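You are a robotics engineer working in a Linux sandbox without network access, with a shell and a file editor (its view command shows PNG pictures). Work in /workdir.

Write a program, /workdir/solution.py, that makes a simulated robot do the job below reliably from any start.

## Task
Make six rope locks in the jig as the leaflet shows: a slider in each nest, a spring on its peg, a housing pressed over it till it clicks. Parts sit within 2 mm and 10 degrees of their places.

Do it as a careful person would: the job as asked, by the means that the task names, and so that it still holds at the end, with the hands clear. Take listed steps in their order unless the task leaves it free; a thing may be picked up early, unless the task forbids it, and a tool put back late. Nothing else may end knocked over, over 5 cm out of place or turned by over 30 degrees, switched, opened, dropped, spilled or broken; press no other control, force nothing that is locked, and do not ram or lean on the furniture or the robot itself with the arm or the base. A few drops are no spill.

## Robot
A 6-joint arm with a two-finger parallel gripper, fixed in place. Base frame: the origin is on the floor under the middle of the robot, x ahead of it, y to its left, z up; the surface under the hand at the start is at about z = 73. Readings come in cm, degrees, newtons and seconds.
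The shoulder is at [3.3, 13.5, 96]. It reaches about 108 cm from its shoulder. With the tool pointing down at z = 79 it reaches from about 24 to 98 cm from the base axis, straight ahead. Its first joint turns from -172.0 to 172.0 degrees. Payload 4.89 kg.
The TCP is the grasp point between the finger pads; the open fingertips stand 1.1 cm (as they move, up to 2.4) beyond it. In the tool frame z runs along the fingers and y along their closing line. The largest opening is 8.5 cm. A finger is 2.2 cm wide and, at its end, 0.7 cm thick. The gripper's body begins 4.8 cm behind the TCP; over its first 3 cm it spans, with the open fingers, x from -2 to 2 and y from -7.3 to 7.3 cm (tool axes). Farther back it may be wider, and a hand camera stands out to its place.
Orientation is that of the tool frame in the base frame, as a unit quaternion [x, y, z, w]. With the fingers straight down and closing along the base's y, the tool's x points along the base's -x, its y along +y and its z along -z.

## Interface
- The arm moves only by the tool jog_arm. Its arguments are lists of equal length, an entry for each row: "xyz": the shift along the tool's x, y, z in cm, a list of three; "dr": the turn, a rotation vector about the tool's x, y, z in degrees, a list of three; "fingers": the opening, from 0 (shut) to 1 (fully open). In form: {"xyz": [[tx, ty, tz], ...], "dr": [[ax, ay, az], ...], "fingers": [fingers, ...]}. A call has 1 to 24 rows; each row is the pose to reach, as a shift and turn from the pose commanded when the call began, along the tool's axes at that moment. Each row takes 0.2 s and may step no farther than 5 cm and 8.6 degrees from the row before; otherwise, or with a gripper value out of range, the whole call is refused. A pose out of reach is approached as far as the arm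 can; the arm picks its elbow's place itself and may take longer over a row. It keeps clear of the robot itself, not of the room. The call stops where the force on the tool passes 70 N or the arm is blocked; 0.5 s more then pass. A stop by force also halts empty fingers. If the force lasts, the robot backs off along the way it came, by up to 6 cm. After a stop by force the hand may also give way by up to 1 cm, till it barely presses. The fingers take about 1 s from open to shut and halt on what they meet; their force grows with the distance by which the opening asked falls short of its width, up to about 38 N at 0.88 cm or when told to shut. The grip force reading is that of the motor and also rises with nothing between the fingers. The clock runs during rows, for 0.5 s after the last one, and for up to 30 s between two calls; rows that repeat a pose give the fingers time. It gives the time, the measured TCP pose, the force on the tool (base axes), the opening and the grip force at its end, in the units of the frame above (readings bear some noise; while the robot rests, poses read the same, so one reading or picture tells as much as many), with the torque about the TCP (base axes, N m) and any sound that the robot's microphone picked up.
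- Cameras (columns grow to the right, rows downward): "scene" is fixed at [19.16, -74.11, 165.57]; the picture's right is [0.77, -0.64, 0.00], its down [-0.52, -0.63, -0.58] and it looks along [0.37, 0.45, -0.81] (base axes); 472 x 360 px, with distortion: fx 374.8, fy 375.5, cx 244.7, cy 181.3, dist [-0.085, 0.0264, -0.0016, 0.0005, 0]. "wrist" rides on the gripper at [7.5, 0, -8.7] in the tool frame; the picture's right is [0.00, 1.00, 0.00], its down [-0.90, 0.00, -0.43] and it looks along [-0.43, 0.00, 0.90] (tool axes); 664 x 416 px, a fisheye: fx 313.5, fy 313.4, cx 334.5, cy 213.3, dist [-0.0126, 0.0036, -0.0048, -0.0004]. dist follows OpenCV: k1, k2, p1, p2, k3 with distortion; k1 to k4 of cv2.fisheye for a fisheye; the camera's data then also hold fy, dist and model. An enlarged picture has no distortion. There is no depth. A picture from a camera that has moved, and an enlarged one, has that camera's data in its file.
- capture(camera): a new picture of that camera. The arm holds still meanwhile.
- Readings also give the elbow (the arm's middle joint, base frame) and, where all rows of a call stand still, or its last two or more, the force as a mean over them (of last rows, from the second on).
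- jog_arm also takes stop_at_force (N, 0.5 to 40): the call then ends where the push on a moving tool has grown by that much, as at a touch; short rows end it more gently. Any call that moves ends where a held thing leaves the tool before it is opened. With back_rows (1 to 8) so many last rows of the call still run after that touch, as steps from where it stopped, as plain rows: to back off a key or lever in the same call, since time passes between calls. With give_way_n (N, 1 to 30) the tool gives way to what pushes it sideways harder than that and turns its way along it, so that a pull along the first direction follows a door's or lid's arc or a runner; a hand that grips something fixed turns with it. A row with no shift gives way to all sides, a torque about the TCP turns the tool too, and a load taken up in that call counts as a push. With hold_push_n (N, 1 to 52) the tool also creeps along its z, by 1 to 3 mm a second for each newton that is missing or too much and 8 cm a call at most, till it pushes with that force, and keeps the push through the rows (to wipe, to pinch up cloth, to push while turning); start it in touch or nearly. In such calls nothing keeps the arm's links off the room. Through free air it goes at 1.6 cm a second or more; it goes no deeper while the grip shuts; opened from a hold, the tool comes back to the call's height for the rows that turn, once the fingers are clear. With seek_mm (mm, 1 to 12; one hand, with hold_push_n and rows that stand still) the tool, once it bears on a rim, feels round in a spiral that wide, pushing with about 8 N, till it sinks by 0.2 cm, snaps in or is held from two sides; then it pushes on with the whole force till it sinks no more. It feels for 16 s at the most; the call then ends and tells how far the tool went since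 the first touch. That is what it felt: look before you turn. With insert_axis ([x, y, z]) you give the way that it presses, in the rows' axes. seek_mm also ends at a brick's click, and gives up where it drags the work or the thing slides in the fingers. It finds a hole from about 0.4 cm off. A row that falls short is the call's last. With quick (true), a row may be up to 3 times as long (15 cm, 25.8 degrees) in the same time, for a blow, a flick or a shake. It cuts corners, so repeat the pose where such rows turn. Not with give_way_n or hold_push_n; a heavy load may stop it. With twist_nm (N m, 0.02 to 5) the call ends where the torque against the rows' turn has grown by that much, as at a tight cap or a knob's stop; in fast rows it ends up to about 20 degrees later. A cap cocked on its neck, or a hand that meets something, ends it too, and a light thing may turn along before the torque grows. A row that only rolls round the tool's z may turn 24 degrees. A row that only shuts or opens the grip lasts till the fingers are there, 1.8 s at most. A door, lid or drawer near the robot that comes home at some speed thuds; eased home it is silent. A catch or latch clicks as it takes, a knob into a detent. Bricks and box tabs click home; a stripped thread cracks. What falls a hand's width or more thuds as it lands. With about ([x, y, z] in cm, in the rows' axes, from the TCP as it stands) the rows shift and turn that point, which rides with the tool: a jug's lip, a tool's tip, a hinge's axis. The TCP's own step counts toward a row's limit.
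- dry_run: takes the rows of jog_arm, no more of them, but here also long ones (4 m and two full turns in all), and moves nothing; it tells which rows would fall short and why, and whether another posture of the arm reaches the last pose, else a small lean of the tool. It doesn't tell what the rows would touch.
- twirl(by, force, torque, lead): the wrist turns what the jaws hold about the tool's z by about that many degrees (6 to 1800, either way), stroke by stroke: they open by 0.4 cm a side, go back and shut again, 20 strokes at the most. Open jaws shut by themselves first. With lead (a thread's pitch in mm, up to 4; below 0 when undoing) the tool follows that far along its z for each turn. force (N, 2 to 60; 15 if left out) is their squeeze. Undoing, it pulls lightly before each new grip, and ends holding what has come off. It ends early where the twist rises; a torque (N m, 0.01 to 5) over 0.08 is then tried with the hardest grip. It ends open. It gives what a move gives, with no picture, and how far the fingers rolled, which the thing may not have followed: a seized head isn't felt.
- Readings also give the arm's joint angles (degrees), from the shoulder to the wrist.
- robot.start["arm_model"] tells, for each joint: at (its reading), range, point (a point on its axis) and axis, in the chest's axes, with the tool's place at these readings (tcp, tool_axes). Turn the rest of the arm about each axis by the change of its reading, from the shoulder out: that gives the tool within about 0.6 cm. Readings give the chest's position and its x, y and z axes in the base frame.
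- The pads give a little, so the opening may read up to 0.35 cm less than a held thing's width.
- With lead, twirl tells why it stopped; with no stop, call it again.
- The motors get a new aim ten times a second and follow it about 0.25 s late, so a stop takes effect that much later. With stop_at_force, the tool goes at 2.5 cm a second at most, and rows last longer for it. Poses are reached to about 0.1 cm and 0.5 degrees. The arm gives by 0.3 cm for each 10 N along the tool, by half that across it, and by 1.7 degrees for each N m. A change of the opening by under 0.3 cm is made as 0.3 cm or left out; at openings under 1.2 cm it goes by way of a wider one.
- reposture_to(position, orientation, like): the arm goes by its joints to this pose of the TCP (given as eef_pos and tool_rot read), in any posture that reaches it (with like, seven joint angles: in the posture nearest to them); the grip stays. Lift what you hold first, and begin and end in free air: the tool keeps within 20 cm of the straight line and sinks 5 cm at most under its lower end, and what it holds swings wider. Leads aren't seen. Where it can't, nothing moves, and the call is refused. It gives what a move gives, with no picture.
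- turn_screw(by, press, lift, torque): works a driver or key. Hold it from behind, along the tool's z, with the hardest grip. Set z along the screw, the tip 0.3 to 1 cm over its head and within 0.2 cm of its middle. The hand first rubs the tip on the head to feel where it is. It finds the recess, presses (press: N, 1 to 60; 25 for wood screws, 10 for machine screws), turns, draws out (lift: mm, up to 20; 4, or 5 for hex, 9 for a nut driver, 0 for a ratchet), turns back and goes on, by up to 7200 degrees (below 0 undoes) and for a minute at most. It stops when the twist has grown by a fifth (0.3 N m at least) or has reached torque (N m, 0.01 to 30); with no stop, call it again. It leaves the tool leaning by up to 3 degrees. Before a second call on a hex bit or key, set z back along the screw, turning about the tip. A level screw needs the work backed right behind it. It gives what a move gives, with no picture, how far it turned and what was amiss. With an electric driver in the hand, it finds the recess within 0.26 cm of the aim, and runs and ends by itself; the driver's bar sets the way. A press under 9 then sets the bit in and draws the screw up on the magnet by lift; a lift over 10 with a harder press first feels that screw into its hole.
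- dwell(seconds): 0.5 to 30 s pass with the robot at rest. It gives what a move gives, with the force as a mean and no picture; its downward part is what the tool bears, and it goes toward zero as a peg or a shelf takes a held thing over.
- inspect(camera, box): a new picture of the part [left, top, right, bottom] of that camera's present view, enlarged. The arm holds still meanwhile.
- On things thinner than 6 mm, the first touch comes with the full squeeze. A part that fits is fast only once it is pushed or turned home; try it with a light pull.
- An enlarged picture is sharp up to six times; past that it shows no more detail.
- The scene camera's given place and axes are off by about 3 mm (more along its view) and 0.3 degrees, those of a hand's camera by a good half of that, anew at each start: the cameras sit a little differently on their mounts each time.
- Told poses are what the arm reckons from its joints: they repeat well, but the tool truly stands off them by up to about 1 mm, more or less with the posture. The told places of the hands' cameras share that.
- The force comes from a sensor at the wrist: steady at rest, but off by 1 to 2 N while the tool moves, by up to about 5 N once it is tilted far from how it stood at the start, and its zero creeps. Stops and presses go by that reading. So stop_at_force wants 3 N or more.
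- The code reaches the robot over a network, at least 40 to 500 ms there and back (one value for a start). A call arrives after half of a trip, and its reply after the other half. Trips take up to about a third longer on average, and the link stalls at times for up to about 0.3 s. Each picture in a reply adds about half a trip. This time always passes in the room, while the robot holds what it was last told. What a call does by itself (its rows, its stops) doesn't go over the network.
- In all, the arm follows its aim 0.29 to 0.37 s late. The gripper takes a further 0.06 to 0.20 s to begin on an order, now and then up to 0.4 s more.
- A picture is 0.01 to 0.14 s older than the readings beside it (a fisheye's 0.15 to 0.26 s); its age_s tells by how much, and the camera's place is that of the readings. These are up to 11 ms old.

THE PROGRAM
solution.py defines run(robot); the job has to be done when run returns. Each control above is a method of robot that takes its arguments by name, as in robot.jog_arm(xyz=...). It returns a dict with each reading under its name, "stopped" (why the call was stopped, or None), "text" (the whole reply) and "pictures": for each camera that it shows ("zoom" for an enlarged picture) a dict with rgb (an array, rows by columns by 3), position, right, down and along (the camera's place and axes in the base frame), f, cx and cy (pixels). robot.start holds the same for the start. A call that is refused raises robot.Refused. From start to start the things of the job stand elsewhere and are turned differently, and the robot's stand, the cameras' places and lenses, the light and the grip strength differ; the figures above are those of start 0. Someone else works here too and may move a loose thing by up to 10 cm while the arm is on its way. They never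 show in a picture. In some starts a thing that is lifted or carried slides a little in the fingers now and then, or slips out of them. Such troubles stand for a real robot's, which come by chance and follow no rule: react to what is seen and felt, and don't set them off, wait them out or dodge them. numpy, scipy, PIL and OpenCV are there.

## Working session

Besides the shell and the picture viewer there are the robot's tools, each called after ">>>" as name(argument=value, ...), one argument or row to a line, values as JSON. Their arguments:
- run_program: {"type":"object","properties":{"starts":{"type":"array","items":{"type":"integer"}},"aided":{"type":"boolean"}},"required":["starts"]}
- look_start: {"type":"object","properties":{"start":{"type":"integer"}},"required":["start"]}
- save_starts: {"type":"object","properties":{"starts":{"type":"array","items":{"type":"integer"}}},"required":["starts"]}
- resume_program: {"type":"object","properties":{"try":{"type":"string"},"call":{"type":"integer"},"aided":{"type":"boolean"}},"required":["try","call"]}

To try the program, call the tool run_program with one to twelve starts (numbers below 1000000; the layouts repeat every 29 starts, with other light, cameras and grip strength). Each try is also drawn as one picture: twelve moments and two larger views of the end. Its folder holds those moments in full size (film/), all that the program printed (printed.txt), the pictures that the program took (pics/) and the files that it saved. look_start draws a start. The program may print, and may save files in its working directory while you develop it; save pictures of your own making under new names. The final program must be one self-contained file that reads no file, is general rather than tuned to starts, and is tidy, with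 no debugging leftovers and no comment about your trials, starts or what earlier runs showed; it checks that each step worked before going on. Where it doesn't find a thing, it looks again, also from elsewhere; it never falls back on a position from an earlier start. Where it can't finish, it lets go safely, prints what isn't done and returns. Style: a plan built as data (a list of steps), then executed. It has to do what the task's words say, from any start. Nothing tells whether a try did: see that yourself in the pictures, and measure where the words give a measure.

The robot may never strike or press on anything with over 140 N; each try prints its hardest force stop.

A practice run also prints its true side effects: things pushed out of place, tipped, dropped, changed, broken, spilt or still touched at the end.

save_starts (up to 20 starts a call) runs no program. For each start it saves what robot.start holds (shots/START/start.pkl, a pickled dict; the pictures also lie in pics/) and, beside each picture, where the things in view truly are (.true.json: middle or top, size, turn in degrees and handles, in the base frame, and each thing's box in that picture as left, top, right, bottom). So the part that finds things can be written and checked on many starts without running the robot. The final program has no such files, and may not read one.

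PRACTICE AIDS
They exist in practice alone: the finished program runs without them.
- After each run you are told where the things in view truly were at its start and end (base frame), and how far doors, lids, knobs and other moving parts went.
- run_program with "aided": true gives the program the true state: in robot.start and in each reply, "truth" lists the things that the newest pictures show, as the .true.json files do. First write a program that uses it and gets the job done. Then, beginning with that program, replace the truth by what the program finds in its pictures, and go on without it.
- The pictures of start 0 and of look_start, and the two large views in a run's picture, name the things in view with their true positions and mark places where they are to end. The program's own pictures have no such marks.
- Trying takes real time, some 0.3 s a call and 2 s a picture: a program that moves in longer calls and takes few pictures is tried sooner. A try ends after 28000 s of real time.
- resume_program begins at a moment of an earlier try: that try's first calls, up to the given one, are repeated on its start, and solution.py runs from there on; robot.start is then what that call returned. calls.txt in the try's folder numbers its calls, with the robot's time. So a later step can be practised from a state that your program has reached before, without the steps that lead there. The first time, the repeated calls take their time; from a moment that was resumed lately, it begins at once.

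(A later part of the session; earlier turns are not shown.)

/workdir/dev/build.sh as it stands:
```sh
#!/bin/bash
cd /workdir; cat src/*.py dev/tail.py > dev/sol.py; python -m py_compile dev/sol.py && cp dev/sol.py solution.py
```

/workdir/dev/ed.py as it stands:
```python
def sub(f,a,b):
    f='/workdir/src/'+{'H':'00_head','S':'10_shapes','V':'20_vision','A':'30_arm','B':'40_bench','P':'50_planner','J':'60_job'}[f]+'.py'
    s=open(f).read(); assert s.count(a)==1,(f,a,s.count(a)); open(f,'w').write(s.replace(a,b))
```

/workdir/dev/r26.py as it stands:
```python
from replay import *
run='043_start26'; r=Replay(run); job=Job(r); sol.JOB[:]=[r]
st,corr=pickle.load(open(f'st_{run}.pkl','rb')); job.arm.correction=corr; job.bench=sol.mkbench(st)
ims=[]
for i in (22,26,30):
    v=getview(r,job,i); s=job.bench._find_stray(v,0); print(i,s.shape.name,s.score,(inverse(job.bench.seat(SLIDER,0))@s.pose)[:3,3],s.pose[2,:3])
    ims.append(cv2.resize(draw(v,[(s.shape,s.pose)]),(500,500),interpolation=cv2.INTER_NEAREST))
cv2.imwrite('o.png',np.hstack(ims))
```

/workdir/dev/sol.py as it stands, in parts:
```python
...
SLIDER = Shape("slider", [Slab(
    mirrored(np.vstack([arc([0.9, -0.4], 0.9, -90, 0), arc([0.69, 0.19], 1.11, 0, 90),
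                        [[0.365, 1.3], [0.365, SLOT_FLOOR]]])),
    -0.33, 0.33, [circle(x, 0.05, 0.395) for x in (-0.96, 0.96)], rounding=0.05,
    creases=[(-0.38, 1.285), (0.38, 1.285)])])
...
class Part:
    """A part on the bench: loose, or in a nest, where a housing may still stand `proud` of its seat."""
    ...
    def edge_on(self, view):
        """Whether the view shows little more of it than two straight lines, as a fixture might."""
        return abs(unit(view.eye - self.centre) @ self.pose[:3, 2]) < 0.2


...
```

```bash
cd /workdir && cat src/40_bench.py
```

```text
# ---------------------------------------------------------------- what is on the table

FLAT, UPSIDE_DOWN = np.eye(4), turn("x", -90)
LEVELS = (0.0, PLATE, 1.2, NEST_TOP)


def turned(attitude, period, step):
    return [turn("z", yaw) @ attitude for yaw in range(0, period, step)]


RESTING = turned(STANDING, 180, 10) + turned(FLAT, 360, 10) + turned(UPSIDE_DOWN, 180, 10)
LEANING = [pose for lean in (25, 50) for way in range(0, 360, 45)
           for pose in turned(turn(level(way), lean), 360, 15)]
LEANING += [pose for roll in range(30, 180, 30) for pose in turned(STANDING @ turn("z", roll), 360, 12)]
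TILTS = [turn(level(way), lean) for lean in range(10, 60, 10) for way in range(0, 360, 15)]
COIL_LYING = turned(FLAT, 180, 12)
COIL_LEANING = [pose for rise in (18, 30, 42, 54, 66) for pose in turned(turn("x", rise), 360, 12)]
NOTHING = Fit(np.eye(4), 0.0, 0.0)
SURE = 0.72
STACK = (SLIDER, SPRING, HOUSING)
SEAT_HEIGHT = {SLIDER: 2.3, SPRING: 3.46, HOUSING: 3.26}


def best_of(fits):
    return max(fits, key=lambda found: found.score, default=NOTHING)


def witnesses(first, views, shape, pose):
    """The first view and up to two more that show the part well, from other sides."""
    chosen, hull = [first], place(pose, shape.hull[::9])

    def worth(view):
        parting = min(angle_between(view.eye - pose[:3, 3], other.eye - pose[:3, 3]) for other in chosen)
        return (view.shows(hull).mean() - 0.5) * min(parting, 30)
    for _ in range(2):
        chosen += [view for view in [max(views, key=worth)] if worth(view) > 1]
    return chosen


def right_way_up(views, shape, pose):
    """The pose, turned over for a standing housing whose dark mouth, seen from above, lies on the other side."""
    rim = place(pose, list(itertools.product(np.linspace(-1, 1, 9), [1.33 * np.sign(pose[2, 1])],
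                                             np.linspace(-0.55, 0.55, 23))))
    shades = [sample(view.image, view.project(rim)).reshape(9, 23, 3).mean((0, 2)) for view in views
              if view.shows(rim).all() and abs(unit(view.eye - pose[:3, 3]) @ pose[:3, 2]) < 0.5]
    if shape is not HOUSING or abs(pose[2, 1]) < 0.9 or not shades:
        return pose
    gapes = min(shade[8:15].mean() / shade.max() for shade in shades) < 0.66
    return pose @ turn("x", 180) if gapes == (pose[2, 1] > 0) else pose


@dataclass(eq=False)
class Part:
    """A part on the bench: loose, or in a nest, where a housing may still stand `proud` of its seat."""
    shape: Shape
    pose: np.ndarray
    score: float = 1.0
    nest: int = None
    proud: bool = False

    @property
    def centre(self):
        return self.pose[:3, 3]

    @property
    def upright(self):
        return angle_between(self.pose[:3, 1], UP) < 3

    @property
    def standing(self):
        """Whether it stands on its edge or end, roughly, and either way up."""
        return abs(self.pose[2, 1]) > 0.9

    def edge_on(self, view):
        """Whether the view shows little more of it than two straight lines, as a fixture might."""
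        return abs(unit(view.eye - self.centre) @ self.pose[:3, 2]) < 0.2


class Bench:
    """The jig, the other fixtures and the parts, with a map of their heights over the table.

    `refuted` are findings that did not hold up at close range.
    """
    CELL, CORNER, SIZE = 0.1, np.array([-80.0, -60.0]), np.array([1600, 1100])
    FRONT, BACK, SIDE = -38.0, 25.5, 60.0
    BACKDROP = ((BACK, 17.0), (32.0, 90.0))

    def __init__(self, jig):
        self.jig, self.table, self.to_jig = jig, jig[2, 3], inverse(jig)
        self.fixtures, self.parts, self.refuted = [], [], []
        self.ground = np.zeros(self.SIZE[::-1], np.float32)
        for depth, height in self.BACKDROP:
            self.ground[int((depth - self.CORNER[1]) / self.CELL):] = height
        self.add_fixture(JIG, jig)

    # ---- heights

    def _cells(self, points):
        local = place(self.to_jig, points)
        cells = np.clip(((local[..., :2] - self.CORNER) / self.CELL).astype(int), 1, self.SIZE - 2)
        return cells[..., 1], cells[..., 0], local[..., 2]

    def _stamp(self, heights, shape, pose):
        rows, columns, z = self._cells(place(pose, shape.cloud))
        for down, across in itertools.product((0, 1), repeat=2):
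            np.maximum.at(heights, (rows + down, columns + across), z.astype(np.float32))

    def add_fixture(self, shape, pose):
        self.fixtures.append((shape, pose))
        self._stamp(self.ground, shape, pose)
        self.ground = cv2.morphologyEx(self.ground, cv2.MORPH_CLOSE, np.ones((3, 3)))
        self.shrunk, self.swollen = cv2.erode(self.ground, np.ones((7, 7))), cv2.dilate(self.ground, np.ones((3, 3)))

    def heights(self, parts):
        heights = self.ground.copy()
        for part in parts:
            self._stamp(heights, part.shape, part.pose)
        return heights

    def clearance(self, heights, points):
        """How far each point is above what lies under it."""
        rows, columns, z = self._cells(points)
        return z - heights[rows, columns]

    def screen(self, eye, points, surely=True):
        """Which points a fixture hides from the eye, surely or perhaps."""
        rays = (eye - points) / (eye[2] - points[:, 2:])
        along = points + rays * np.array([0.05, 0.3, 0.6, 0.9, 1.3])[:, None, None]
        return (self.clearance(self.shrunk if surely else self.ground, along) < 0).any(0)

    def loose(self, shape=None):
        return [part for part in self.parts if part.nest is None and shape in (None, part.shape)]

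    def count(self, shape, least=0.0):
        return sum(part.shape is shape and part.score > least for part in self.parts)

    def complete(self, least=0.0):
        return all(self.count(shape, least) >= len(NESTS) for shape in STACK)

    def levels(self, pose):
        """The heights of the level surfaces round about the pose."""
        row, column, _ = self._cells(pose[:3, 3])
        near = self.ground[max(row - 20, 0):row + 21, max(column - 20, 0):column + 21]
        return [height for height in LEVELS if (abs(near - height) < 0.05).any()]

    def resting(self, eye, shape, pose, levels):
        """Those poses on the line of sight, bottom at one of the levels, where the part neither sinks nor hovers."""
        ray = (pose[:3, 3] - eye) / (eye[2] - pose[2, 3])
        moves = np.outer(shape.bottom(pose) - self.table - np.asarray(levels), ray)
        clouds = place(pose, shape.cloud[::5]) + moves[:, None]
        free = self.clearance(self.shrunk, clouds).min(1) > -0.1
        borne = self.clearance(self.swollen, clouds).min(1) < 0.1
        if shape is not HOUSING:
            from_nests = place(self.to_jig, clouds)[:, None] - np.c_[NESTS, np.zeros(len(NESTS))][:, None]
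            inside = (abs(from_nests[..., :2]) < NEST_ROOM).all(-1) & (from_nests[..., 2] > PLATE - 0.1)
            free |= ((inside | (from_nests[..., 2] > NEST_TOP)).all(-1) & inside.any(-1)).any(-1)
        return [shift(*move) @ pose for move in moves[free & borne]]

    # ---- fixtures

    def find_fixtures(self, views):
        maps = [EdgeMap(view, self.table + 1.2, 0.25) for view in views]
        searches = [(LEAFLET, (0, 16), 10, 12), (RACKS[0], (-22, 0), 12, 30), (RACKS[1], (22, 0), 12, 30),
                    (PEG_BAR, (35, 0), 12, 30)]
        for shape, spot, span, swing in searches:
            usual = self.jig @ shift(*spot)
            near = [edges for edges in maps if edges.view.shows(place(usual, shape.hull)).mean() > 0.2]
            matches = [edges.match(shape, usual @ turn("z", yaw), span, 150)
                       for edges in near for yaw in np.linspace(-swing, swing, 21)]
            if matches:
                prior, reaches = slack(1, 0.001, 0.001, 3), (0.5, 0.3, 0.15, 0.1)
                rough = fit(views, shape, max(matches, key=lambda m: m[0])[1], prior, reaches)
                found = best_of(fit(views, shape, rough.pose @ shift(*step), prior, reaches[1:])
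                                for step in itertools.product((0, -0.6, 0.6), repeat=2))
                note('fixture',shape.name,found.score) #DEV
                if found.score > 0.3:
                    self.add_fixture(shape, found.pose)
        if not any(shape is LEAFLET for shape, _ in self.fixtures):
            self.keep_off_leaflet()

    def keep_off_leaflet(self):
        """While the leaflet's place is not known, block all the room behind the jig that it might take."""
        for aside in (-4, 4):
            self._stamp(self.ground, LEAFLET, self.jig @ shift(aside, 12.5))

    def unexplained(self, view, parts):
        """A mask of the picture that marks the fixtures' straight edges and blanks all else that is known."""
        mask, grow = np.full_like(view.free, OPEN), 2 + 0.08 * view.typical_scale
        slabs = [(shape, slab, place(pose @ shape.axes, slab.corners()))
                 for shape, pose in self.fixtures for slab in shape.slabs]
        for _, slab, corners in slabs:
            small = np.ptp(slab.outline, axis=0).max() < 6
            for patch in [corners] if small else corners[BOX_SIDES]:
                view.paint(mask, patch, EDGED, grow)
        for shape, slab, corners in slabs:
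            if shape is LEAFLET or slab not in shape.seen:
                view.paint(mask, corners, BLANK, grow)
            else:
                for post in corner_posts(corners, 0.35 if slab.low else 0.0):
                    view.paint(mask, post, BLANK, grow - 1)
        view.paint(mask, place(self.jig, LETTERING), BLANK, grow)
        for part in parts:
            view.paint(mask, place(part.pose, part.shape.hull), BLANK, grow + 1)
        pixels = np.dstack(np.meshgrid(*(np.arange(2, n, 4) for n in mask.shape[::-1])))
        aside, depth, _ = np.moveaxis(place(self.to_jig, view.cast(pixels, self.table + 2)), -1, 0)
        on_table = (abs(aside) < self.SIDE) & (depth > self.FRONT) & (depth < self.BACK - 1)
        return mask * view.free * cv2.resize(np.uint8(on_table), mask.shape[::-1])

    # ---- parts

    def fit(self, *arguments):
        return fit(*arguments, screen=self.screen)

    def _polish(self, views, shape, rough):
        """Fit a slider or housing as it may rest: squarely on a level or, if that is clearly worse, leaning."""
        eye, reaches = views[0].eye, (0.25, 0.15, 0.08, 0.05)
        axis = max([s * rough.pose[:3, k] for k in (1, 2) for s in (1, -1)], key=lambda v: v[2])
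        lean, best = angle_between(axis, UP), NOTHING
        if lean < 25:
            square = frame(turn(np.cross(axis, UP), lean)[:3, :3] @ rough.pose[:3, :3], rough.pose[:3, 3])
            best = best_of(self.fit(views, shape, option, slack(1, 0.001, 0.001, 5), reaches)
                           for option in self.resting(eye, shape, square, self.levels(square)))
        if best.score < 0.85:
            options = self.resting(eye, shape, rough.pose, np.arange(0, 2, 0.1))[::4]
            leaning = best_of(self.fit(views, shape, option, slack(1, 0.2, 10, 8), (0.3,) + reaches)
                              for option in options)
            if leaning.score > best.score + (0.06 if self._propped(eye, shape, leaning.pose) else 0.25):
                best = Fit(leaning.pose, leaning.score - 0.06, leaning.share)
        return Fit(right_way_up(views, shape, best.pose), best.score, best.share)

    def _propped(self, eye, shape, pose):
        """Whether a fixture can hold the part in this leaning pose."""
        bottom, around = shape.bottom(pose), place(pose, 1.15 * shape.cloud[::5])
        prop = (around[:, 2] - self.clearance(self.swollen, around)).max()
        return prop > bottom + 0.1 and bool(self.resting(eye, shape, pose, bottom - self.table + np.r_[-0.2, 0, 0.2]))

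    def _match_solid(self, views, edges, spot):
        """Try the resting attitudes, then leaning ones, then tilts of the best so far, until one fits well."""
        view, best, tried = edges.view, Part(SLIDER, np.eye(4), 0.0), []
        for attitudes, count in ((RESTING, 5), (LEANING, 8), (TILTS, 12)):
            guesses = ([(best.shape, tilt @ frame(best.pose[:3, :3])) for tilt in TILTS] if attitudes is TILTS
                       else itertools.product((SLIDER, HOUSING), attitudes))
            matches = sorted((edges.match(shape, shift(*spot) @ attitude, 1.5) + (shape,)
                              for shape, attitude in guesses), key=lambda m: -m[0])
            roughs = [(self.fit([view], shape, pose, slack(1, 0.5, 12, 10), (0.25, 0.2, 0.12, 0.08, 0.05)), shape)
                      for score, pose, shape in matches[:count] if score > 0.42]
            for rough, shape in sorted(roughs, key=lambda r: -r[0].score):
                if rough.score > 0.5 and best.score < 0.8 and not any(same_pose(rough.pose, t, 0.3, 6) for t in tried):
                    tried.append(rough.pose)
                    found = self._polish(witnesses(view, views, shape, rough.pose), shape, rough)
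                    best = max(best, Part(shape, found.pose, found.credit), key=lambda part: part.score)
            if best.score > SURE or matches[0][0] < 0.38 or (attitudes is LEANING and not best.score):
                break
        return best

    def _match_coil(self, masks, view, spot):
        def borne_out(pose):
            fits = [find_coil(other, pose, 0.2, masks[other]) for other in witnesses(view, masks, SPRING, pose)]
            shares = np.array([found.share for found in fits]) + 1e-6
            return Fit(fits[0].pose, shares @ [found.score for found in fits] / shares.sum(), shares.sum())

        best = NOTHING
        for attitudes, count, handicap in (([STANDING], 1, 0.0), (COIL_LYING, 1, 0.1), (COIL_LEANING, 16, 0.15)):
            roughs = sorted((find_coil(view, shift(*spot) @ attitude, 0.7, masks[view]) for attitude in attitudes),
                            key=lambda rough: -rough.score)
            poses = [pose for rough in roughs[:count] if rough.score > 0.2 + handicap
                     for pose in self.resting(view.eye, SPRING, rough.pose, self.levels(rough.pose))]
            found = best_of(borne_out(pose) for pose in poses
                            if attitudes is not COIL_LEANING or self._propped(view.eye, SPRING, pose))
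            best = best_of([best, Fit(found.pose, found.score - handicap, found.share)])
            if best.score > SURE - handicap:
                break
        return Part(SPRING, best.pose, best.credit)

    def _candidates(self, view, clue, mask, size, least):
        """Spots where the clue is dense, strongest first; the caller may blank more of the mask meanwhile."""
        radius, tried = size * view.typical_scale, np.ones_like(mask)
        for _ in range(20):
            small = cv2.resize(clue * (mask != BLANK), None, fx=0.25, fy=0.25, interpolation=cv2.INTER_AREA)
            density = cv2.resize(cv2.GaussianBlur(small, (0, 0), radius / 4), mask.shape[::-1]) * tried
            row, column = np.unravel_index(density.argmax(), density.shape)
            if density[row, column] < least:
                return
            cv2.circle(tried, (int(column), int(row)), int(2.2 * radius), 0, -1)
            yield view.cast([column, row], self.table + 1.3)

    def _admit(self, new):
        """Keep the better of two findings at one place, and drop a weak one that is one too many of its kind."""
        new.score *= 0.8 ** sum(old.shape is new.shape and apart(old.pose, new.pose) < 0.8 for old in self.refuted)
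        twins = [part for part in self.parts if (part.shape is SPRING) == (new.shape is SPRING)
                 and (part.nest is None or part.shape is new.shape)
                 and apart(new.pose, part.pose) < (0.8 if new.shape is SPRING else 1.3)]
        if new.score > 0.3 and all(part.nest is None and part.score < new.score for part in twins):
            self.parts = [part for part in self.parts if part not in twins] + [new]
        weakest = min(self.loose(new.shape), key=lambda part: part.score, default=None)
        if self.count(new.shape) > len(NESTS) and weakest.score < 0.65:
            self.parts.remove(weakest)

    def refute(self, part):
        self.parts.remove(part)
        self.refuted.append(part)

    def _covered(self, view):
        """1 where something pale hides the dark rim of a nest or of a rack's pocket."""
        shade = cv2.erode(view.image.min(2), np.ones((int(0.3 * view.typical_scale) | 1,) * 2))
        clue = np.zeros_like(shade)
        for shape, pose in self.fixtures:
            rims = [np.c_[slab.rim - 0.16 * slab.normal, np.full(len(slab.rim), slab.high)]
                    for slab in shape.seen if slab.low > 0]
            points = place(pose, np.vstack(rims + [np.zeros((0, 3))]))
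            pixels = view.project(points[view.shows(points)]).astype(int)
            if len(pixels) > 100:
                values = shade[pixels[:, 1], pixels[:, 0]]
                for pixel in pixels[values > 1.5 * np.median(values) + 10]:
                    cv2.circle(clue, pixel, int(0.5 * view.typical_scale), 1, -1)
        return clue

    def study(self, views):
        """Add the parts that the pictures show: those in the clear, any still missing among the fixtures, springs."""
        masks = {view: self.unexplained(view, self.parts) for view in views}
        for view, mask in masks.items():
            edges = EdgeMap(view, self.table + 1.3, 0.1, mask == OPEN)
            for spot in self._candidates(view, view.glitter * (mask == OPEN), mask, 0.9, 0.13):
                self._consider(self._match_solid(masks, edges, spot), 0.5, view, masks)
        for view, mask in masks.items():
            if min(self.count(SLIDER, 0.6), self.count(HOUSING, 0.6)) < len(NESTS):
                edges = EdgeMap(view, self.table + 1.3, 0.1)
                clue = np.maximum(view.glitter * (mask == OPEN), self._covered(view))
                for spot in self._candidates(view, clue, mask, 0.9, 0.11):
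                    part = self._match_solid(masks, edges, spot)
                    note('comb',part.shape.name,part.score,part.centre) #DEV
                    if not all(part.edge_on(other) for other in witnesses(view, masks, part.shape, part.pose)):
                        self._consider(part, 0.55, view, masks)
        masks = {view: self.unexplained(view, self.parts) for view in views}
        for view, mask in masks.items():
            for spot in self._candidates(view, view.wire(mask), mask, 0.3, 0.3):
                self._consider(self._match_coil(masks, view, spot), 0.35, view, masks)

    def _consider(self, part, least, view, masks):
        """Admit a finding that is good enough and blank it in its view; a sure one is blanked in all views."""
        if part.score > least:
            self._admit(part)
            for other in masks if part.score > SURE else [view]:
                other.paint(masks[other], place(part.pose, part.shape.hull), BLANK, 3 + 0.1 * other.typical_scale)

    def refit(self, part, view):
        """Find a loose part again, resting as before near its place; tells whether the picture bears it out."""
        mask = self.unexplained(view, [other for other in self.parts if other is not part])
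        if part.shape is SPRING:
            half_hidden = not part.standing and self.screen(view.eye, place(part.pose, SPRING.hull), False).mean() > 0.2
            found, least = find_coil(view, part.pose, 0.05 if half_hidden else 0.7, mask), 0.2 if half_hidden else 0.35
        else:
            square = max(abs(part.pose[2, 1:3])) > 0.9999
            rough = EdgeMap(view, part.centre[2], 0.1, mask == OPEN).match(part.shape, part.pose, 0.7)[1]
            prior = slack(1, 0.001, 0.001, 5) if square else slack(1, 0.1, 3, 5)
            found = best_of(self.fit([view], part.shape, guess, prior, (0.2, 0.15, 0.1, 0.06, 0.04))
                            for guess in (rough, part.pose))
            least = 0.55
        bottom = part.shape.bottom(found.pose) - self.table
        note('refit',part.shape.name,found.score,found.share,apart(found.pose,part.pose)) #DEV
        if found.score < least or found.share < 0.5 or not (
                self.resting(view.eye, part.shape, found.pose, bottom + np.r_[-0.2, 0, 0.2]) or part.score > SURE):
            return False
        part.pose = right_way_up([view], part.shape, found.pose)
        return True

    def review(self, views):
        """Forget the loose parts within sight, then find what is there now."""
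        self.parts = [part for part in self.parts if part.nest is not None
                      or sum(view.shows(place(part.pose, part.shape.hull)).all() for view in views) < 2]
        self.study(views)

    # ---- nests

    def seat(self, shape, nest):
        return self.jig @ shift(*NESTS[nest], SEAT_HEIGHT[shape]) @ STANDING

    def stack(self, nest):
        """The parts in the nest, lowest first."""
        return sorted((part for part in self.parts if part.nest == nest), key=lambda part: STACK.index(part.shape))

    def restack(self, nest, stack):
        """Take these parts for what is in the nest, also in place of loose ones that were seen there."""
        self.parts = [part for part in self.parts if part.nest != nest and not any(
            part.shape is other.shape and apart(part.pose, other.pose) < 0.6 for other in stack)] + stack

    def holds(self, shape, nest):
        return any(part.shape is shape and not part.proud for part in self.stack(nest))

    def fit_seated(self, view, shape, nest):
        return self.fit([view], shape, self.seat(shape, nest), slack(0.15, 0.001, 0.001, 0.5))

    def shows_spring(self, view, slider):
        """Whether the coils of a spring stand out of a slider at that pose."""
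        spring, mask = raised(slider, SEAT_HEIGHT[SPRING] - SEAT_HEIGHT[SLIDER]), np.zeros_like(view.free)
        view.paint(mask, place(spring, SPRING.hull * [0.8, 0.1, 0.8] + [0, 0.95, 0]), 1)
        note('coil',view.busy[mask > 0].mean() if mask.any() else -1) #DEV
        return mask.any() and view.busy[mask > 0].mean() > 0.7

    def _find_stray(self, view, nest):
        """The likeliest slider or housing that lies on the nest, or is caught askew in line with it."""
        seat = self.seat(SLIDER, nest)
        edges = EdgeMap(view, seat[2, 3], 0.1)
        strays = [self._match_solid([view], edges, seat[:3, 3])]
        for shape, roll in itertools.product((SLIDER, HOUSING), range(0, 360, 10)):
            rough = edges.match(shape, raised(self.seat(shape, nest), 0.5) @ turn("z", roll), 1.8)[1]
            ray = rough[:3, 3] - view.eye
            in_line = shift(*ray * ((seat - rough)[:3, 3] @ seat[:3, 2]) / (ray @ seat[:3, 2])) @ rough
            found = self.fit([view], shape, in_line, slack(0.05, 0.3, 5, 1), (0.25, 0.15, 0.1, 0.06, 0.04))
            if found.share > 0.5 and shape.bottom(found.pose) > self.table + PLATE - 0.2:
                strays.append(Part(shape, found.pose, 0.9 * found.score))
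        return max(strays, key=lambda part: part.score * (not part.edge_on(view)))

    def read_nest(self, view, nest):
        """The parts that a picture of the nest's broad side shows in it, lowest first."""
        stack = [Part(shape, self.seat(shape, nest), nest=nest) for shape in STACK]
        slider = self.fit_seated(view, SLIDER, nest)
        housing = best_of(self.fit([view], HOUSING, raised(stack[2].pose, lift), slack(0.07, 0.2, 2, 1))
                          for lift in np.arange(0, 2.0, 0.3))
        note('read',nest,slider.score,housing.score,housing.pose[2,3]-stack[2].pose[2,3]) #DEV
        if housing.score > max(0.6, slider.score):
            if housing.pose[2, 3] > stack[2].centre[2] + 0.45:
                stack[2].pose, stack[2].proud = housing.pose, True
            return stack
        if slider.score < SURE:
            stray = self._find_stray(view, nest)
            note('stray',stray.shape.name,stray.score,(inverse(stack[0].pose)@stray.pose)[:3,3],stray.pose[2,:3]) #DEV
            if stray.score > max(0.58, slider.score) and not same_pose(stray.pose, slider.pose, 0.5, 8):
                self._admit(stray)
                return self.stack(nest)[:STACK.index(stray.shape)]
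        return stack[:1 + self.shows_spring(view, slider.pose)] if slider.score > 0.55 else []
```

```bash
cd /workdir && sed -n 1,330p src/60_job.py
```

```text
# ---------------------------------------------------------------- the job

CARRYING_HEIGHT = 5.6
EASY_REACH = 68.0
INNER_SPOTS = [(u, 8) for u in range(-36, 37, 18)] + [(u, -13) for u in range(36, -37, -18)]
OUTER_SPOTS = [(-52, 10), (-52, -12), (-40, -30), (-20, -31), (0, -31), (20, -31), (40, -30), (52, -12), (52, 10)]


@dataclass(frozen=True)
class Fitting:
    """How a kind of part goes on.

    Over its seat: the height where it may first touch, and that below which it has entered.
    Then the push in N with which it is lowered, and the steps of the search along and across it.
    """
    entry: float
    entered: float
    push: float
    stride: tuple


FITTINGS = {SLIDER: Fitting(0.8, 0.4, 14.0, (0.12, 0.06)),
            SPRING: Fitting(1.2, 0.4, 3.5, (0.08, 0.08)),
            HOUSING: Fitting(2.65, 0.9, 5.0, (0.25, 0.07))}
SEARCH = [(0, 0), (0, 0), (0, 1), (0, -1), (1, 0), (-1, 0), (1, 1), (-1, -1), (1, -1), (-1, 1)]


class Job:
    """The robot's skills. `load` is the part in the hand and its grasp; `doubts` are places to look at again."""

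    def __init__(self, robot):
        self.arm, self.scene = Arm(robot), robot.start["pictures"]["scene"]
        self.bench, self.jig_views = Bench(shift(z=TABLE_GUESS) @ turn("z", -90) @ shift(y=EASY_REACH)), []
        self.load, self.doubts, self.failed, self.suspicions = None, [], [], []

    # ---- moving and looking

    def planner(self, *without):
        return Planner(self.bench, self.arm, [part for part in self.bench.parts if part not in without], self.failed)

    def move(self, poses, opening=None, **options):
        stopped = self.arm.follow(poses, opening, **options)
        if stopped:
            self.doubts.append(self.arm.pose[:3, 3])
            raise Setback(f"the move ended early: {stopped}")

    def creep(self, *poses, opening=None):
        """A short move near things, which ends at a touch."""
        self.move(poses, opening, pace=0.5, stop_at_force=8)

    def feel(self, pose, force):
        """Go slowly toward the pose until it is reached or something is in the way; how far the tool stays above it."""
        self.arm.follow([pose], pace=0.15, stop_at_force=force)
        if self.load:
            self.check_load()
        return self.arm.pose[2, 3] - pose[2, 3]

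    def held_points(self):
        return place(self.load[1].hold, self.load[0].shape.hull[::3]) if self.load else np.zeros((0, 3))

    def travel(self, goal, opening=None):
        width = self.arm.width if self.load else max(self.arm.width, opening or 0)
        self.move(self.planner().way(goal, width, self.held_points()), opening)
        if self.load:
            self.check_load()

    def look(self, point, half):
        return self.arm.look(point, half, [place(self.arm.pose, self.held_points())] if self.load else [])

    def tour(self, stations, distance, half, **options):
        """Pictures of the points, each from its bearing."""
        views = []
        for point, bearing in stations:
            pose = self.planner().vantage(point, distance, bearing, **options)
            if pose is not None:
                self.travel(pose, FULL_OPENING)
                views.append(self.look(point, half))
        return views

    # ---- finding things

    def find_jig(self):
        """Look from high up at the places within easy reach toward which the scene camera points."""
        def unlikeliness(guess):
            return (angle_between(guess[:3, 3] - self.scene["position"], self.scene["along"])
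                    + 0.5 * abs(apart(guess, foot) - EASY_REACH))
        foot = shift(*self.arm.kinematics.base[:2], TABLE_GUESS)
        guesses = [foot @ turn("z", bearing) @ shift(y=EASY_REACH + more)
                   for bearing in range(0, 360, 15) for more in (0, -14, 12)]
        self.move([self.arm.kinematics.lifted(self.arm.aim, TABLE_GUESS + 36)])
        for guess in sorted(guesses, key=unlikeliness)[:8]:
            self.bench = Bench(guess)
            found = best_of(spot_jig(view, guess) for view in self.tour([(guess[:3, 3], 0)], 52, 34))
            note('jig',found.score) #DEV
            if found.score > 0.43:
                return self.measure_jig(found.pose)
        raise Setback("the jig is not in sight")

    def measure_jig(self, jig):
        """Measure the jig, and the seat of the hand's camera, from close by."""
        self.bench, middle = Bench(jig), jig[:3, 3] + 1.4 * UP
        self.bench.keep_off_leaflet()
        views = self.tour([(middle, 0)], 27, 9.5, tilts=(25, 10))
        views += self.tour([(middle, bearing) for bearing in (85, 0, -85, -160)], 18, 9.5)
        jig, self.arm.correction = calibrate(views, jig)
        scores = [fit([view], NEST_WALLS, jig, slack(0.01, 0.01, 0.01, 0.01), (0.06,)).score for view in views]
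        note('cal',np.round(scores,2),jig[:3,3],self.arm.correction[:3,3]) #DEV
        if len(views) < 3 or np.median(scores) < 0.4:
            self.arm.correction = np.eye(4)
            raise Setback("the pictures of the jig do not agree")
        self.bench, self.jig_views = Bench(jig), views
        self.bench.keep_off_leaflet()

    def survey(self, spots, bearing=0.0):
        return self.tour([(place(self.bench.jig, [u, v, 1]), bearing) for u, v in spots], 37, 14)

    def find_parts(self):
        overview = self.tour([(self.bench.jig[:3, 3], 0)], 52, 34)
        views = self.survey(INNER_SPOTS)
        self.bench = Bench(self.bench.jig)
        self.bench.find_fixtures(overview + views)
        self.bench.study(self.jig_views + views)
        if not self.bench.complete(0.5):
            self.bench.study(self.survey(OUTER_SPOTS) + views)
        note('parts',self) #DEV

    def look_again(self, point, distance=26, half=11):
        point = np.r_[point[:2], self.bench.table + 1]
        self.bench.review(self.tour([(point, -40), (point, 40)], distance, half))
        self.audit([nest for nest in range(len(NESTS))
                    if np.linalg.norm((self.bench.seat(SLIDER, nest)[:3, 3] - point)[:2]) < 3.5])

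    def audit(self, nests):
        """Check what sits in the nests. A part counts as gone only if it shows from none of three sides."""
        middle, readings = raised(self.bench.jig, 3)[:3, 3], {nest: [] for nest in nests}
        square = wrapped(heading(self.bench.jig[:3, 1]) - heading(middle - self.arm.kinematics.base))
        for bearing in (0, 30, -30):
            pose = self.planner().vantage(middle, 25, square + bearing, (20, 30, 40)) if readings else None
            if pose is None:
                continue
            self.travel(pose, FULL_OPENING)
            for nest in list(readings):
                seen = self.bench.read_nest(self.look(self.bench.seat(SPRING, nest)[:3, 3], 3.5), nest)
                readings[nest].append(seen)
                if [part.proud for part in seen] == [part.proud for part in self.bench.stack(nest)]:
                    del readings[nest]
        for nest, seen in readings.items():
            if seen:
                self.bench.restack(nest, max(seen, key=len))

    def search(self, found, rounds):
        """Look for missing parts until `found` holds: near the hand, then over the whole table from changing sides."""
        near = np.array(INNER_SPOTS + OUTER_SPOTS)
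        near = near[np.argsort(np.linalg.norm(near - place(self.bench.to_jig, self.arm.pose[:3, 3])[:2], axis=1))]
        for spots, bearing in ((near[:5], 0), (INNER_SPOTS, 30), (OUTER_SPOTS, 0), (INNER_SPOTS, -50))[:rounds]:
            if not found():
                self.bench.study(self.survey(spots, bearing))
        return found()

    # ---- taking and leaving

    def check_load(self):
        if self.arm.width < 0.3:
            self.doubts.append(self.arm.pose[:3, 3])
            self.load = None
            raise Setback("the part has left the fingers")

    def distrust(self, part, reason):
        """Forget a loose part and break off, to look for it afresh."""
        self.bench.refute(part)
        self.doubts.append(part.centre)
        raise Setback(reason)

    def take(self, part, choose):
        """Take the part with the grasp that `choose` picks, after a close look from just above it."""
        looked = False
        for _ in range(4):
            grasp = choose(self.planner(part), part)
            if grasp is None:
                self.distrust(part, f"there is no way to take the {part.shape.name}")
            if looked and same_pose(grasp.standoff, self.arm.aim, 1.5, 14):
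                break
            self.failed.append(grasp.tool)
            self.travel(grasp.standoff, grasp.opening)
            view, looked = self.look(part.centre, 5), True
            if not self.bench.refit(part, view):
                self.distrust(part, f"the {part.shape.name} is not as it was seen before")
            self.failed.pop()
            for other in self.bench.loose():
                if other is not part and apart(other.pose, part.pose) < 4.5:
                    self.bench.refit(other, view)
        self.grasp(part, grasp)
        return grasp

    def grasp(self, part, grasp):
        self.failed.append(grasp.tool)
        self.doubts.append(part.centre)
        self.creep(grasp.standoff, grasp.tool @ shift(z=-0.6), opening=grasp.opening)
        lying_spring = part.shape is SPRING and not part.standing
        self.feel(raised(grasp.tool, -0.15 * lying_spring), 3 if lying_spring else 4)
        if gap(self.arm.pose, grasp.tool)[0] > 0.35:
            raise Setback("the fingers met something on their way down")
        by_the_ends = lying_spring and grasp.width > 1.5
        self.arm.grip(grasp.width - 0.5 if by_the_ends else 0.0)
        note('grip',part.shape.name,self.arm.width,grasp.width,(inverse(grasp.tool)@self.arm.pose)[:3,3]) #DEV
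        if not max(self.arm.opening + 0.25, 0.7 * grasp.width) < self.arm.width < grasp.width + 0.35:
            self.arm.grip(max(grasp.opening, self.arm.width + 0.6))
            raise Setback(f"the fingers did not close on the {part.shape.name}")
        grasp.hold = shift(*(inverse(self.arm.pose) @ grasp.tool)[:3, 3] * [1, 0, 1]) @ grasp.hold
        self.bench.parts.remove(part)
        self.load = part, grasp
        self.creep(raised(self.arm.aim, 3.0))
        self.check_load()
        self.failed.pop()
        self.doubts.pop()

    def let_go(self, opening):
        self.arm.grip(opening)
        self.bench.parts.append(self.load[0])
        self.load = None
        self.creep(self.arm.aim @ shift(z=-STANDOFF))

    def set_down(self):
        """Put the held part on a free spot, or else back; where it touches far too early, try a second spot."""
        part, grasp = self.load
        obstacles = list(self.bench.parts)
        for goal in (grasp.goal, None):
            if goal is None:
                goal = Planner(self.bench, self.arm, obstacles, self.failed).parking(part.shape, grasp)
            if goal is None:
                goal = grasp.tool @ grasp.hold
            tool, grasp.goal = goal @ inverse(grasp.hold), None
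            self.travel(raised(tool, 3.0))
            if not self.arm.follow([raised(tool, 0.7)], pace=0.5, stop_at_force=4):
                self.feel(raised(tool, -0.9), 3)
            self.check_load()
            above = self.arm.pose[2, 3] - tool[2, 3]
            note('set',part.shape.name,above) #DEV
            if abs(above) > 0.25:
                self.doubts.append(goal[:3, 3])
            if above < 0.55:
                break
            obstacles.append(Part(part.shape, goal))
        part.pose, part.score = goal, 0.7
        self.let_go(grasp.opening)

    def shove(self, part, first, last):
        """Push the part along with shut fingers, as far as it goes lightly."""
        self.failed.append(first)
        self.travel(raised(first, STANDOFF), 0.0)
        self.creep(raised(first, 0.6))
        if self.feel(first, 3) < 0.3:
            self.arm.follow([raised(last, self.arm.aim[2, 3] - last[2, 3])], pace=0.5, stop_at_force=5)
        note('shove',part.shape.name,apart(first,last),apart(first,self.arm.pose),self.arm.pose[2,3]-first[2,3]) #DEV
        self.bench.refute(part)
        self.doubts += [part.centre, self.arm.pose[:3, 3]]
        self.arm.follow([raised(self.arm.aim, STANDOFF)], pace=0.5, stop_at_force=15)

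    def relocate(self, part, depth=0):
        """Move a part to a free spot. A neighbour that is in the way goes first; what defies the grip is shoved."""
        if depth < 2 and self.planner(part).moving_grasp(part) is None:
            neighbour = self.blocker(part.centre, [part], lambda planner: planner.moving_grasp(part) is not None)
            if neighbour is not None:
                return self.relocate(neighbour, depth + 1)
        misses = sum(apart(tool, part.pose) < 3 for tool in self.failed)
        stuck = misses % 3 == 2 or self.planner(part).cramped_grasp(part) is None
        stroke = self.planner(part).shove(part) if stuck else None
        if stroke:
            self.shove(part, *stroke)
        else:
            self.take(part, Planner.cramped_grasp)
            self.set_down()
        self.recover()

    def blocker(self, point, gone, works):
        """The loose part near the point that must go before `works` holds, or None."""
        near = sorted((part for part in self.bench.loose() if part not in gone),
                      key=lambda part: np.linalg.norm(part.centre - point))[:4]
        near = [part for part in near if np.linalg.norm(part.centre - point) < 15]
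        return next((part for k, part in enumerate(near) if works(self.planner(*gone, *near[:k + 1]))), None)

    def clear_jig(self):
        """Move away the parts that would be hemmed in once the nests are full."""
        locks = [Part(HOUSING, self.bench.seat(HOUSING, nest)) for nest in range(len(NESTS))]
        for _ in range(12):
            among_locks = Planner(self.bench, self.arm, locks, [])
            hemmed = [part for part in self.bench.loose()
                      if min(apart(part.pose, lock.pose) for lock in locks) < 7 and not among_locks.top_grasp(part)]
            if not hemmed:
                return
            self.relocate(next((part for part in hemmed if self.planner(part).raising_grasp(part)), hemmed[0]))
        raise Setback("parts still lie about the nests")

    # ---- fitting

    def suspect(self, reason, point=None):
        """Break off for what a picture suggests, unless that has been looked into twice for this part."""
        if self.suspicions.count(reason) < 2:
            self.suspicions.append(reason)
            self.doubts += [] if point is None else [point]
            raise Setback(reason)

    def check_hold(self):
        """Look whether the part still lies in the fingers as it was taken."""
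        part, grasp = self.load
        pose = self.arm.pose @ grasp.hold
        view = self.arm.look(pose[:3, 3], 3.0)
        self.record(view,'check_hold',pose[:3,3]) #DEV
        if part.shape is SPRING:
            fits = [find_coil(view, pose, span, view.free) for span in (0.1, 0.8)]
        else:
            fits = [fit([view], part.shape, pose @ shift(*slide), slack(0.2, 0.001, 0.5, 0.5))
                    for slide in ((0, 0), (-0.3, 0), (0.3, 0), (-0.6, 0), (0.6, 0), (0, -0.6))]
        found = best_of(fits) if best_of(fits).score > fits[0].score + 0.07 else fits[0]
        note('hold',part.shape.name,fits[0].score,best_of(fits).score,(inverse(self.arm.pose)@found.pose)[:3,3]-grasp.hold[:3,3]) #DEV
        if gap(found.pose, pose)[0] > 0.22:
            self.suspect(f"the {part.shape.name} has slid in the fingers")

    def sight_seat(self, shape, nest):
        """The part's seat as it shows from here, which leaves out most errors of the arm and the camera."""
        seat = self.bench.seat(shape, nest)
        view = self.look(self.bench.seat(SLIDER, nest)[:3, 3], 3.5)
        if shape is SLIDER:
            base = self.bench.jig @ shift(*NESTS[nest])
            found = self.bench.fit([view], NEST, base, slack(0.15, 0.001, 0.001, 0.5))
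        else:
            base, found = self.bench.seat(SLIDER, nest), self.bench.fit_seated(view, SLIDER, nest)
        note('seat',shape.name,found.score,found.share,(inverse(base)@found.pose)[:3,3]) #DEV
```

```bash
cd /workdir && sed -n 330,520p src/60_job.py
```

```text
        note('seat',shape.name,found.score,found.share,(inverse(base)@found.pose)[:3,3]) #DEV
        if found.score < 0.55 or apart(found.pose, base) > 0.35:
            self.suspect("the nest does not look as it should", seat[:3, 3])
            return seat
        if shape is HOUSING and not self.bench.shows_spring(view, found.pose):
            self.suspect("the spring does not show on its peg", seat[:3, 3])
        return found.pose @ inverse(base) @ seat

    def nearer_way(self, seat, hold):
        """From the seat to the tool, for that way round of the part which turns the wrist less."""
        ways = [turn("y", yaw) @ inverse(hold) for yaw in (0, 180)]
        return min(ways, key=lambda way: abs(self.arm.kinematics.posture(seat @ way)[5]))

    def insert(self, nest):
        """Bring the held part down onto its seat, feeling sideways where it catches."""
        part, grasp = self.load
        fitting, seat = FITTINGS[part.shape], self.bench.seat(part.shape, nest)
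        way, clear = self.nearer_way(seat, grasp.hold), self.bench.table + CARRYING_HEIGHT - part.shape.bottom(seat)
        self.travel(raised(seat @ way, clear) @ shift(x=-3))
        seat = self.sight_seat(part.shape, nest)
        self.creep(raised(seat @ way, clear))
        self.check_hold()
        for along, across in np.array(SEARCH) * fitting.stride:
            tool = seat @ shift(x=along, z=across) @ way
            self.creep(raised(tool, fitting.entry + 0.45))
            above = self.feel(raised(tool, -0.1), fitting.push) - 0.1
            note('ins',part.shape.name,along,across,above,(inverse(seat)@self.arm.pose@grasp.hold)[:3,3][[0,2]],self.arm.force) #DEV
            if above < fitting.entered:
                return tool
            self.arm.follow([raised(self.arm.aim, fitting.entry + 0.45 - above)], pace=0.5)
        self.doubts.append(seat[:3, 3])
        raise Setback(f"the {part.shape.name} does not go on")

    def press_home(self, tool):
        """Push in small steps until the housing is heard to snap; tells whether it did."""
        rest = self.arm.force[2]
        for depth in np.arange(0.3, 3.5, 0.3):
            if self.arm.clicked or self.arm.force[2] - rest > 50:
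                break
            self.arm.follow([raised(tool, -depth)], pace=0.15)
        note('press',self.arm.force[2]-rest,self.arm.pose[2,3]-tool[2,3],self.arm.clicked) #DEV
        self.arm.follow([raised(tool, min(0.05, self.arm.pose[2, 3] - tool[2, 3] + 0.1))], pace=0.5)
        return self.arm.clicked

    def push_down(self, housing):
        """Press a proud housing with the shut fingers. If it is caught on the slider, it counts as loose."""
        seat = self.bench.seat(HOUSING, housing.nest)
        tool = seat @ self.nearer_way(seat, shift(z=tip_length(0) + HOUSING.half[1]) @ turn("x", -90))
        self.travel(raised(tool, 4.0), 0.0)
        self.arm.clicked = False
        if self.feel(raised(tool, -0.1), FITTINGS[HOUSING].push) - 0.1 > FITTINGS[HOUSING].entered:
            housing.nest, housing.proud = None, False
        elif self.press_home(tool):
            housing.pose, housing.proud = seat, False
        else:
            self.doubts.append(housing.centre)
        self.creep(raised(tool, 4.0))

    def verify(self, part):
        """Whether a picture from here shows the part on its seat."""
        view = self.look(part.centre, 3.5)
        if part.shape is SPRING:
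            return self.bench.shows_spring(view, self.bench.fit_seated(view, SLIDER, part.nest).pose)
        found = self.bench.fit_seated(view, part.shape, part.nest)
        note('verify',part.shape.name,found.score,found.share,(inverse(part.pose)@found.pose)[:3,3]) #DEV
        return found.score > 0.6

    def ready_part(self, shape, nest):
        """A part of this kind that can be taken from above and fitted, once all that hinders is moved."""
        seat = self.bench.seat(shape, nest)
        for _ in range(8):
            if not self.search(lambda: self.bench.loose(shape), 4):
                doubted, self.bench.refuted = any(part.shape is shape for part in self.bench.refuted), []
                raise (Setback if doubted else Impasse)(f"no loose {shape.name} is in sight")
            parts = sorted(self.bench.loose(shape), key=lambda part: (part.score < 0.5, apart(part.pose, seat)))
            ready = next((part for part in parts if self.planner(part).top_grasp(part)), None)
            stack = self.bench.stack(nest) + [ready]
            if not self.planner(*stack).admits_fitting(shape, seat):
                hindrance = self.blocker(seat[:3, 3], stack, lambda planner: planner.admits_fitting(shape, seat))
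                if hindrance is not None:
                    self.relocate(hindrance)
                    continue
            if ready is not None:
                return ready
            movable = (part for choose in (Planner.raising_grasp, Planner.moving_grasp)
                       for part in parts if choose(self.planner(part), part))
            self.relocate(next(movable, parts[0]))
        raise Setback(f"no {shape.name} could be made ready")

    def add_part(self, shape, nest):
        part = self.ready_part(shape, nest)
        self.take(part, Planner.top_grasp)
        self.arm.clicked = False
        tool = self.insert(nest)
        part.proud = shape is HOUSING and not self.press_home(tool)
        part.pose, part.nest, self.suspicions = self.bench.seat(shape, nest), nest, []
        self.let_go(thickness(shape) + 1.0)
        if not part.proud and not self.verify(part):
            self.doubts.append(part.centre)
            raise Setback(f"the {shape.name} does not show on its seat")

    def fit_part(self, shape, nest):
        """See to it that the nest holds this part, and those that go under it."""
        for missing in STACK[len(self.bench.stack(nest)):STACK.index(shape) + 1]:
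            self.add_part(missing, nest)
        if self.bench.stack(nest)[-1].proud:
            self.push_down(self.bench.stack(nest)[-1])
        if not self.bench.holds(shape, nest):
            raise Setback(f"the {shape.name} has not clicked")

    # ---- recovery and ending

    def recover(self):
        """Back off, set down what is in the hand, look again at all that is in doubt and find what has gone astray."""
        if not self.load and not self.doubts:
            return
        if self.arm.pose[2, 3] < self.bench.table + 12:
            self.arm.follow([raised(self.arm.pose, 3.0)], pace=0.5, stop_at_force=15)
        if self.load and self.arm.width < 0.3:
            self.load = None
        if self.load:
            part = self.load[0]
            self.set_down()
            self.doubts.append(part.centre)
        while self.doubts:
            point = self.doubts.pop()
            self.doubts = [other for other in self.doubts if np.linalg.norm((other - point)[:2]) > 5]
            self.look_again(point)
        if self.bench.parts:
            self.search(self.bench.complete, 2)

    def withdraw(self):
        """Leave the hand empty and well above the work; a part still in it is lowered until it touches."""
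        if self.load:
            part, grasp = self.load
            above = part.shape.bottom(self.arm.pose @ grasp.hold) - self.bench.table
            self.arm.follow([raised(self.arm.pose, -above)], pace=0.5, stop_at_force=4)
            self.arm.grip(grasp.opening)
            self.load = None
        self.arm.follow([self.arm.kinematics.lifted(self.arm.aim, self.bench.table + 25)])
        self.arm.grip(FULL_OPENING)


@dataclass
class Step:
    name: str
    action: Callable
    arguments: tuple = ()
    vital: bool = False


def make_plan(job):
    nests = range(len(NESTS))
    return [Step("find the jig", job.find_jig, vital=True),
            Step("find the parts", job.find_parts, vital=True),
            Step("clear the jig", job.clear_jig),
            *(Step(f"fit {shape.name} {nest + 1}", job.fit_part, (shape, nest)) for shape in STACK for nest in nests),
            Step("check the locks", job.audit, (nests,)),
            *(Step(f"complete lock {nest + 1}", job.fit_part, (HOUSING, nest)) for nest in nests)]


def attempt(job, step, tries=10):
    """Carry out a step, recovering from setbacks; tells whether it got done."""
    for _ in range(tries):
        try:
            job.recover()
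            step.action(*step.arguments)
            return True
        except Exception as reason:
            print(f"{step.name}: {reason}")
            if not isinstance(reason, Setback): note('CRASH',traceback.format_exc()) #DEV
            if isinstance(reason, Impasse):
                break
    return False


def run(robot):
    job = Job(robot)
    for step in make_plan(job):
        if not begin(job,step): continue #DEV
        if not attempt(job, step) and step.vital:
            break
    job.withdraw()
    missing = [f"{shape.name} {nest + 1}" for shape in STACK for nest in range(len(NESTS))
               if not job.bench.holds(shape, nest)]
    print("Not fitted: " + ", ".join(missing) if missing else "Six rope locks are assembled.")
```

```bash
cd /workdir/dev && python - <<'E'
from ed import sub
sub('B','''        return max(strays, key=lambda part: part.score * (not part.edge_on(view)))
''','''        return max((part for part in strays if not part.edge_on(view)), key=lambda part: part.score,
                   default=Part(SLIDER, seat, 0.0))
''')
E
bash build.sh; timeout 500 python r26.py 2>&1 | tail -20
```

```text
22 slider 0.0 [0. 0. 0.] [-0.  1. -0.]
26 slider 0.0 [0. 0. 0.] [-0.  1. -0.]
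30 slider 0.0 [0. 0. 0.] [-0.  1. -0.]
```

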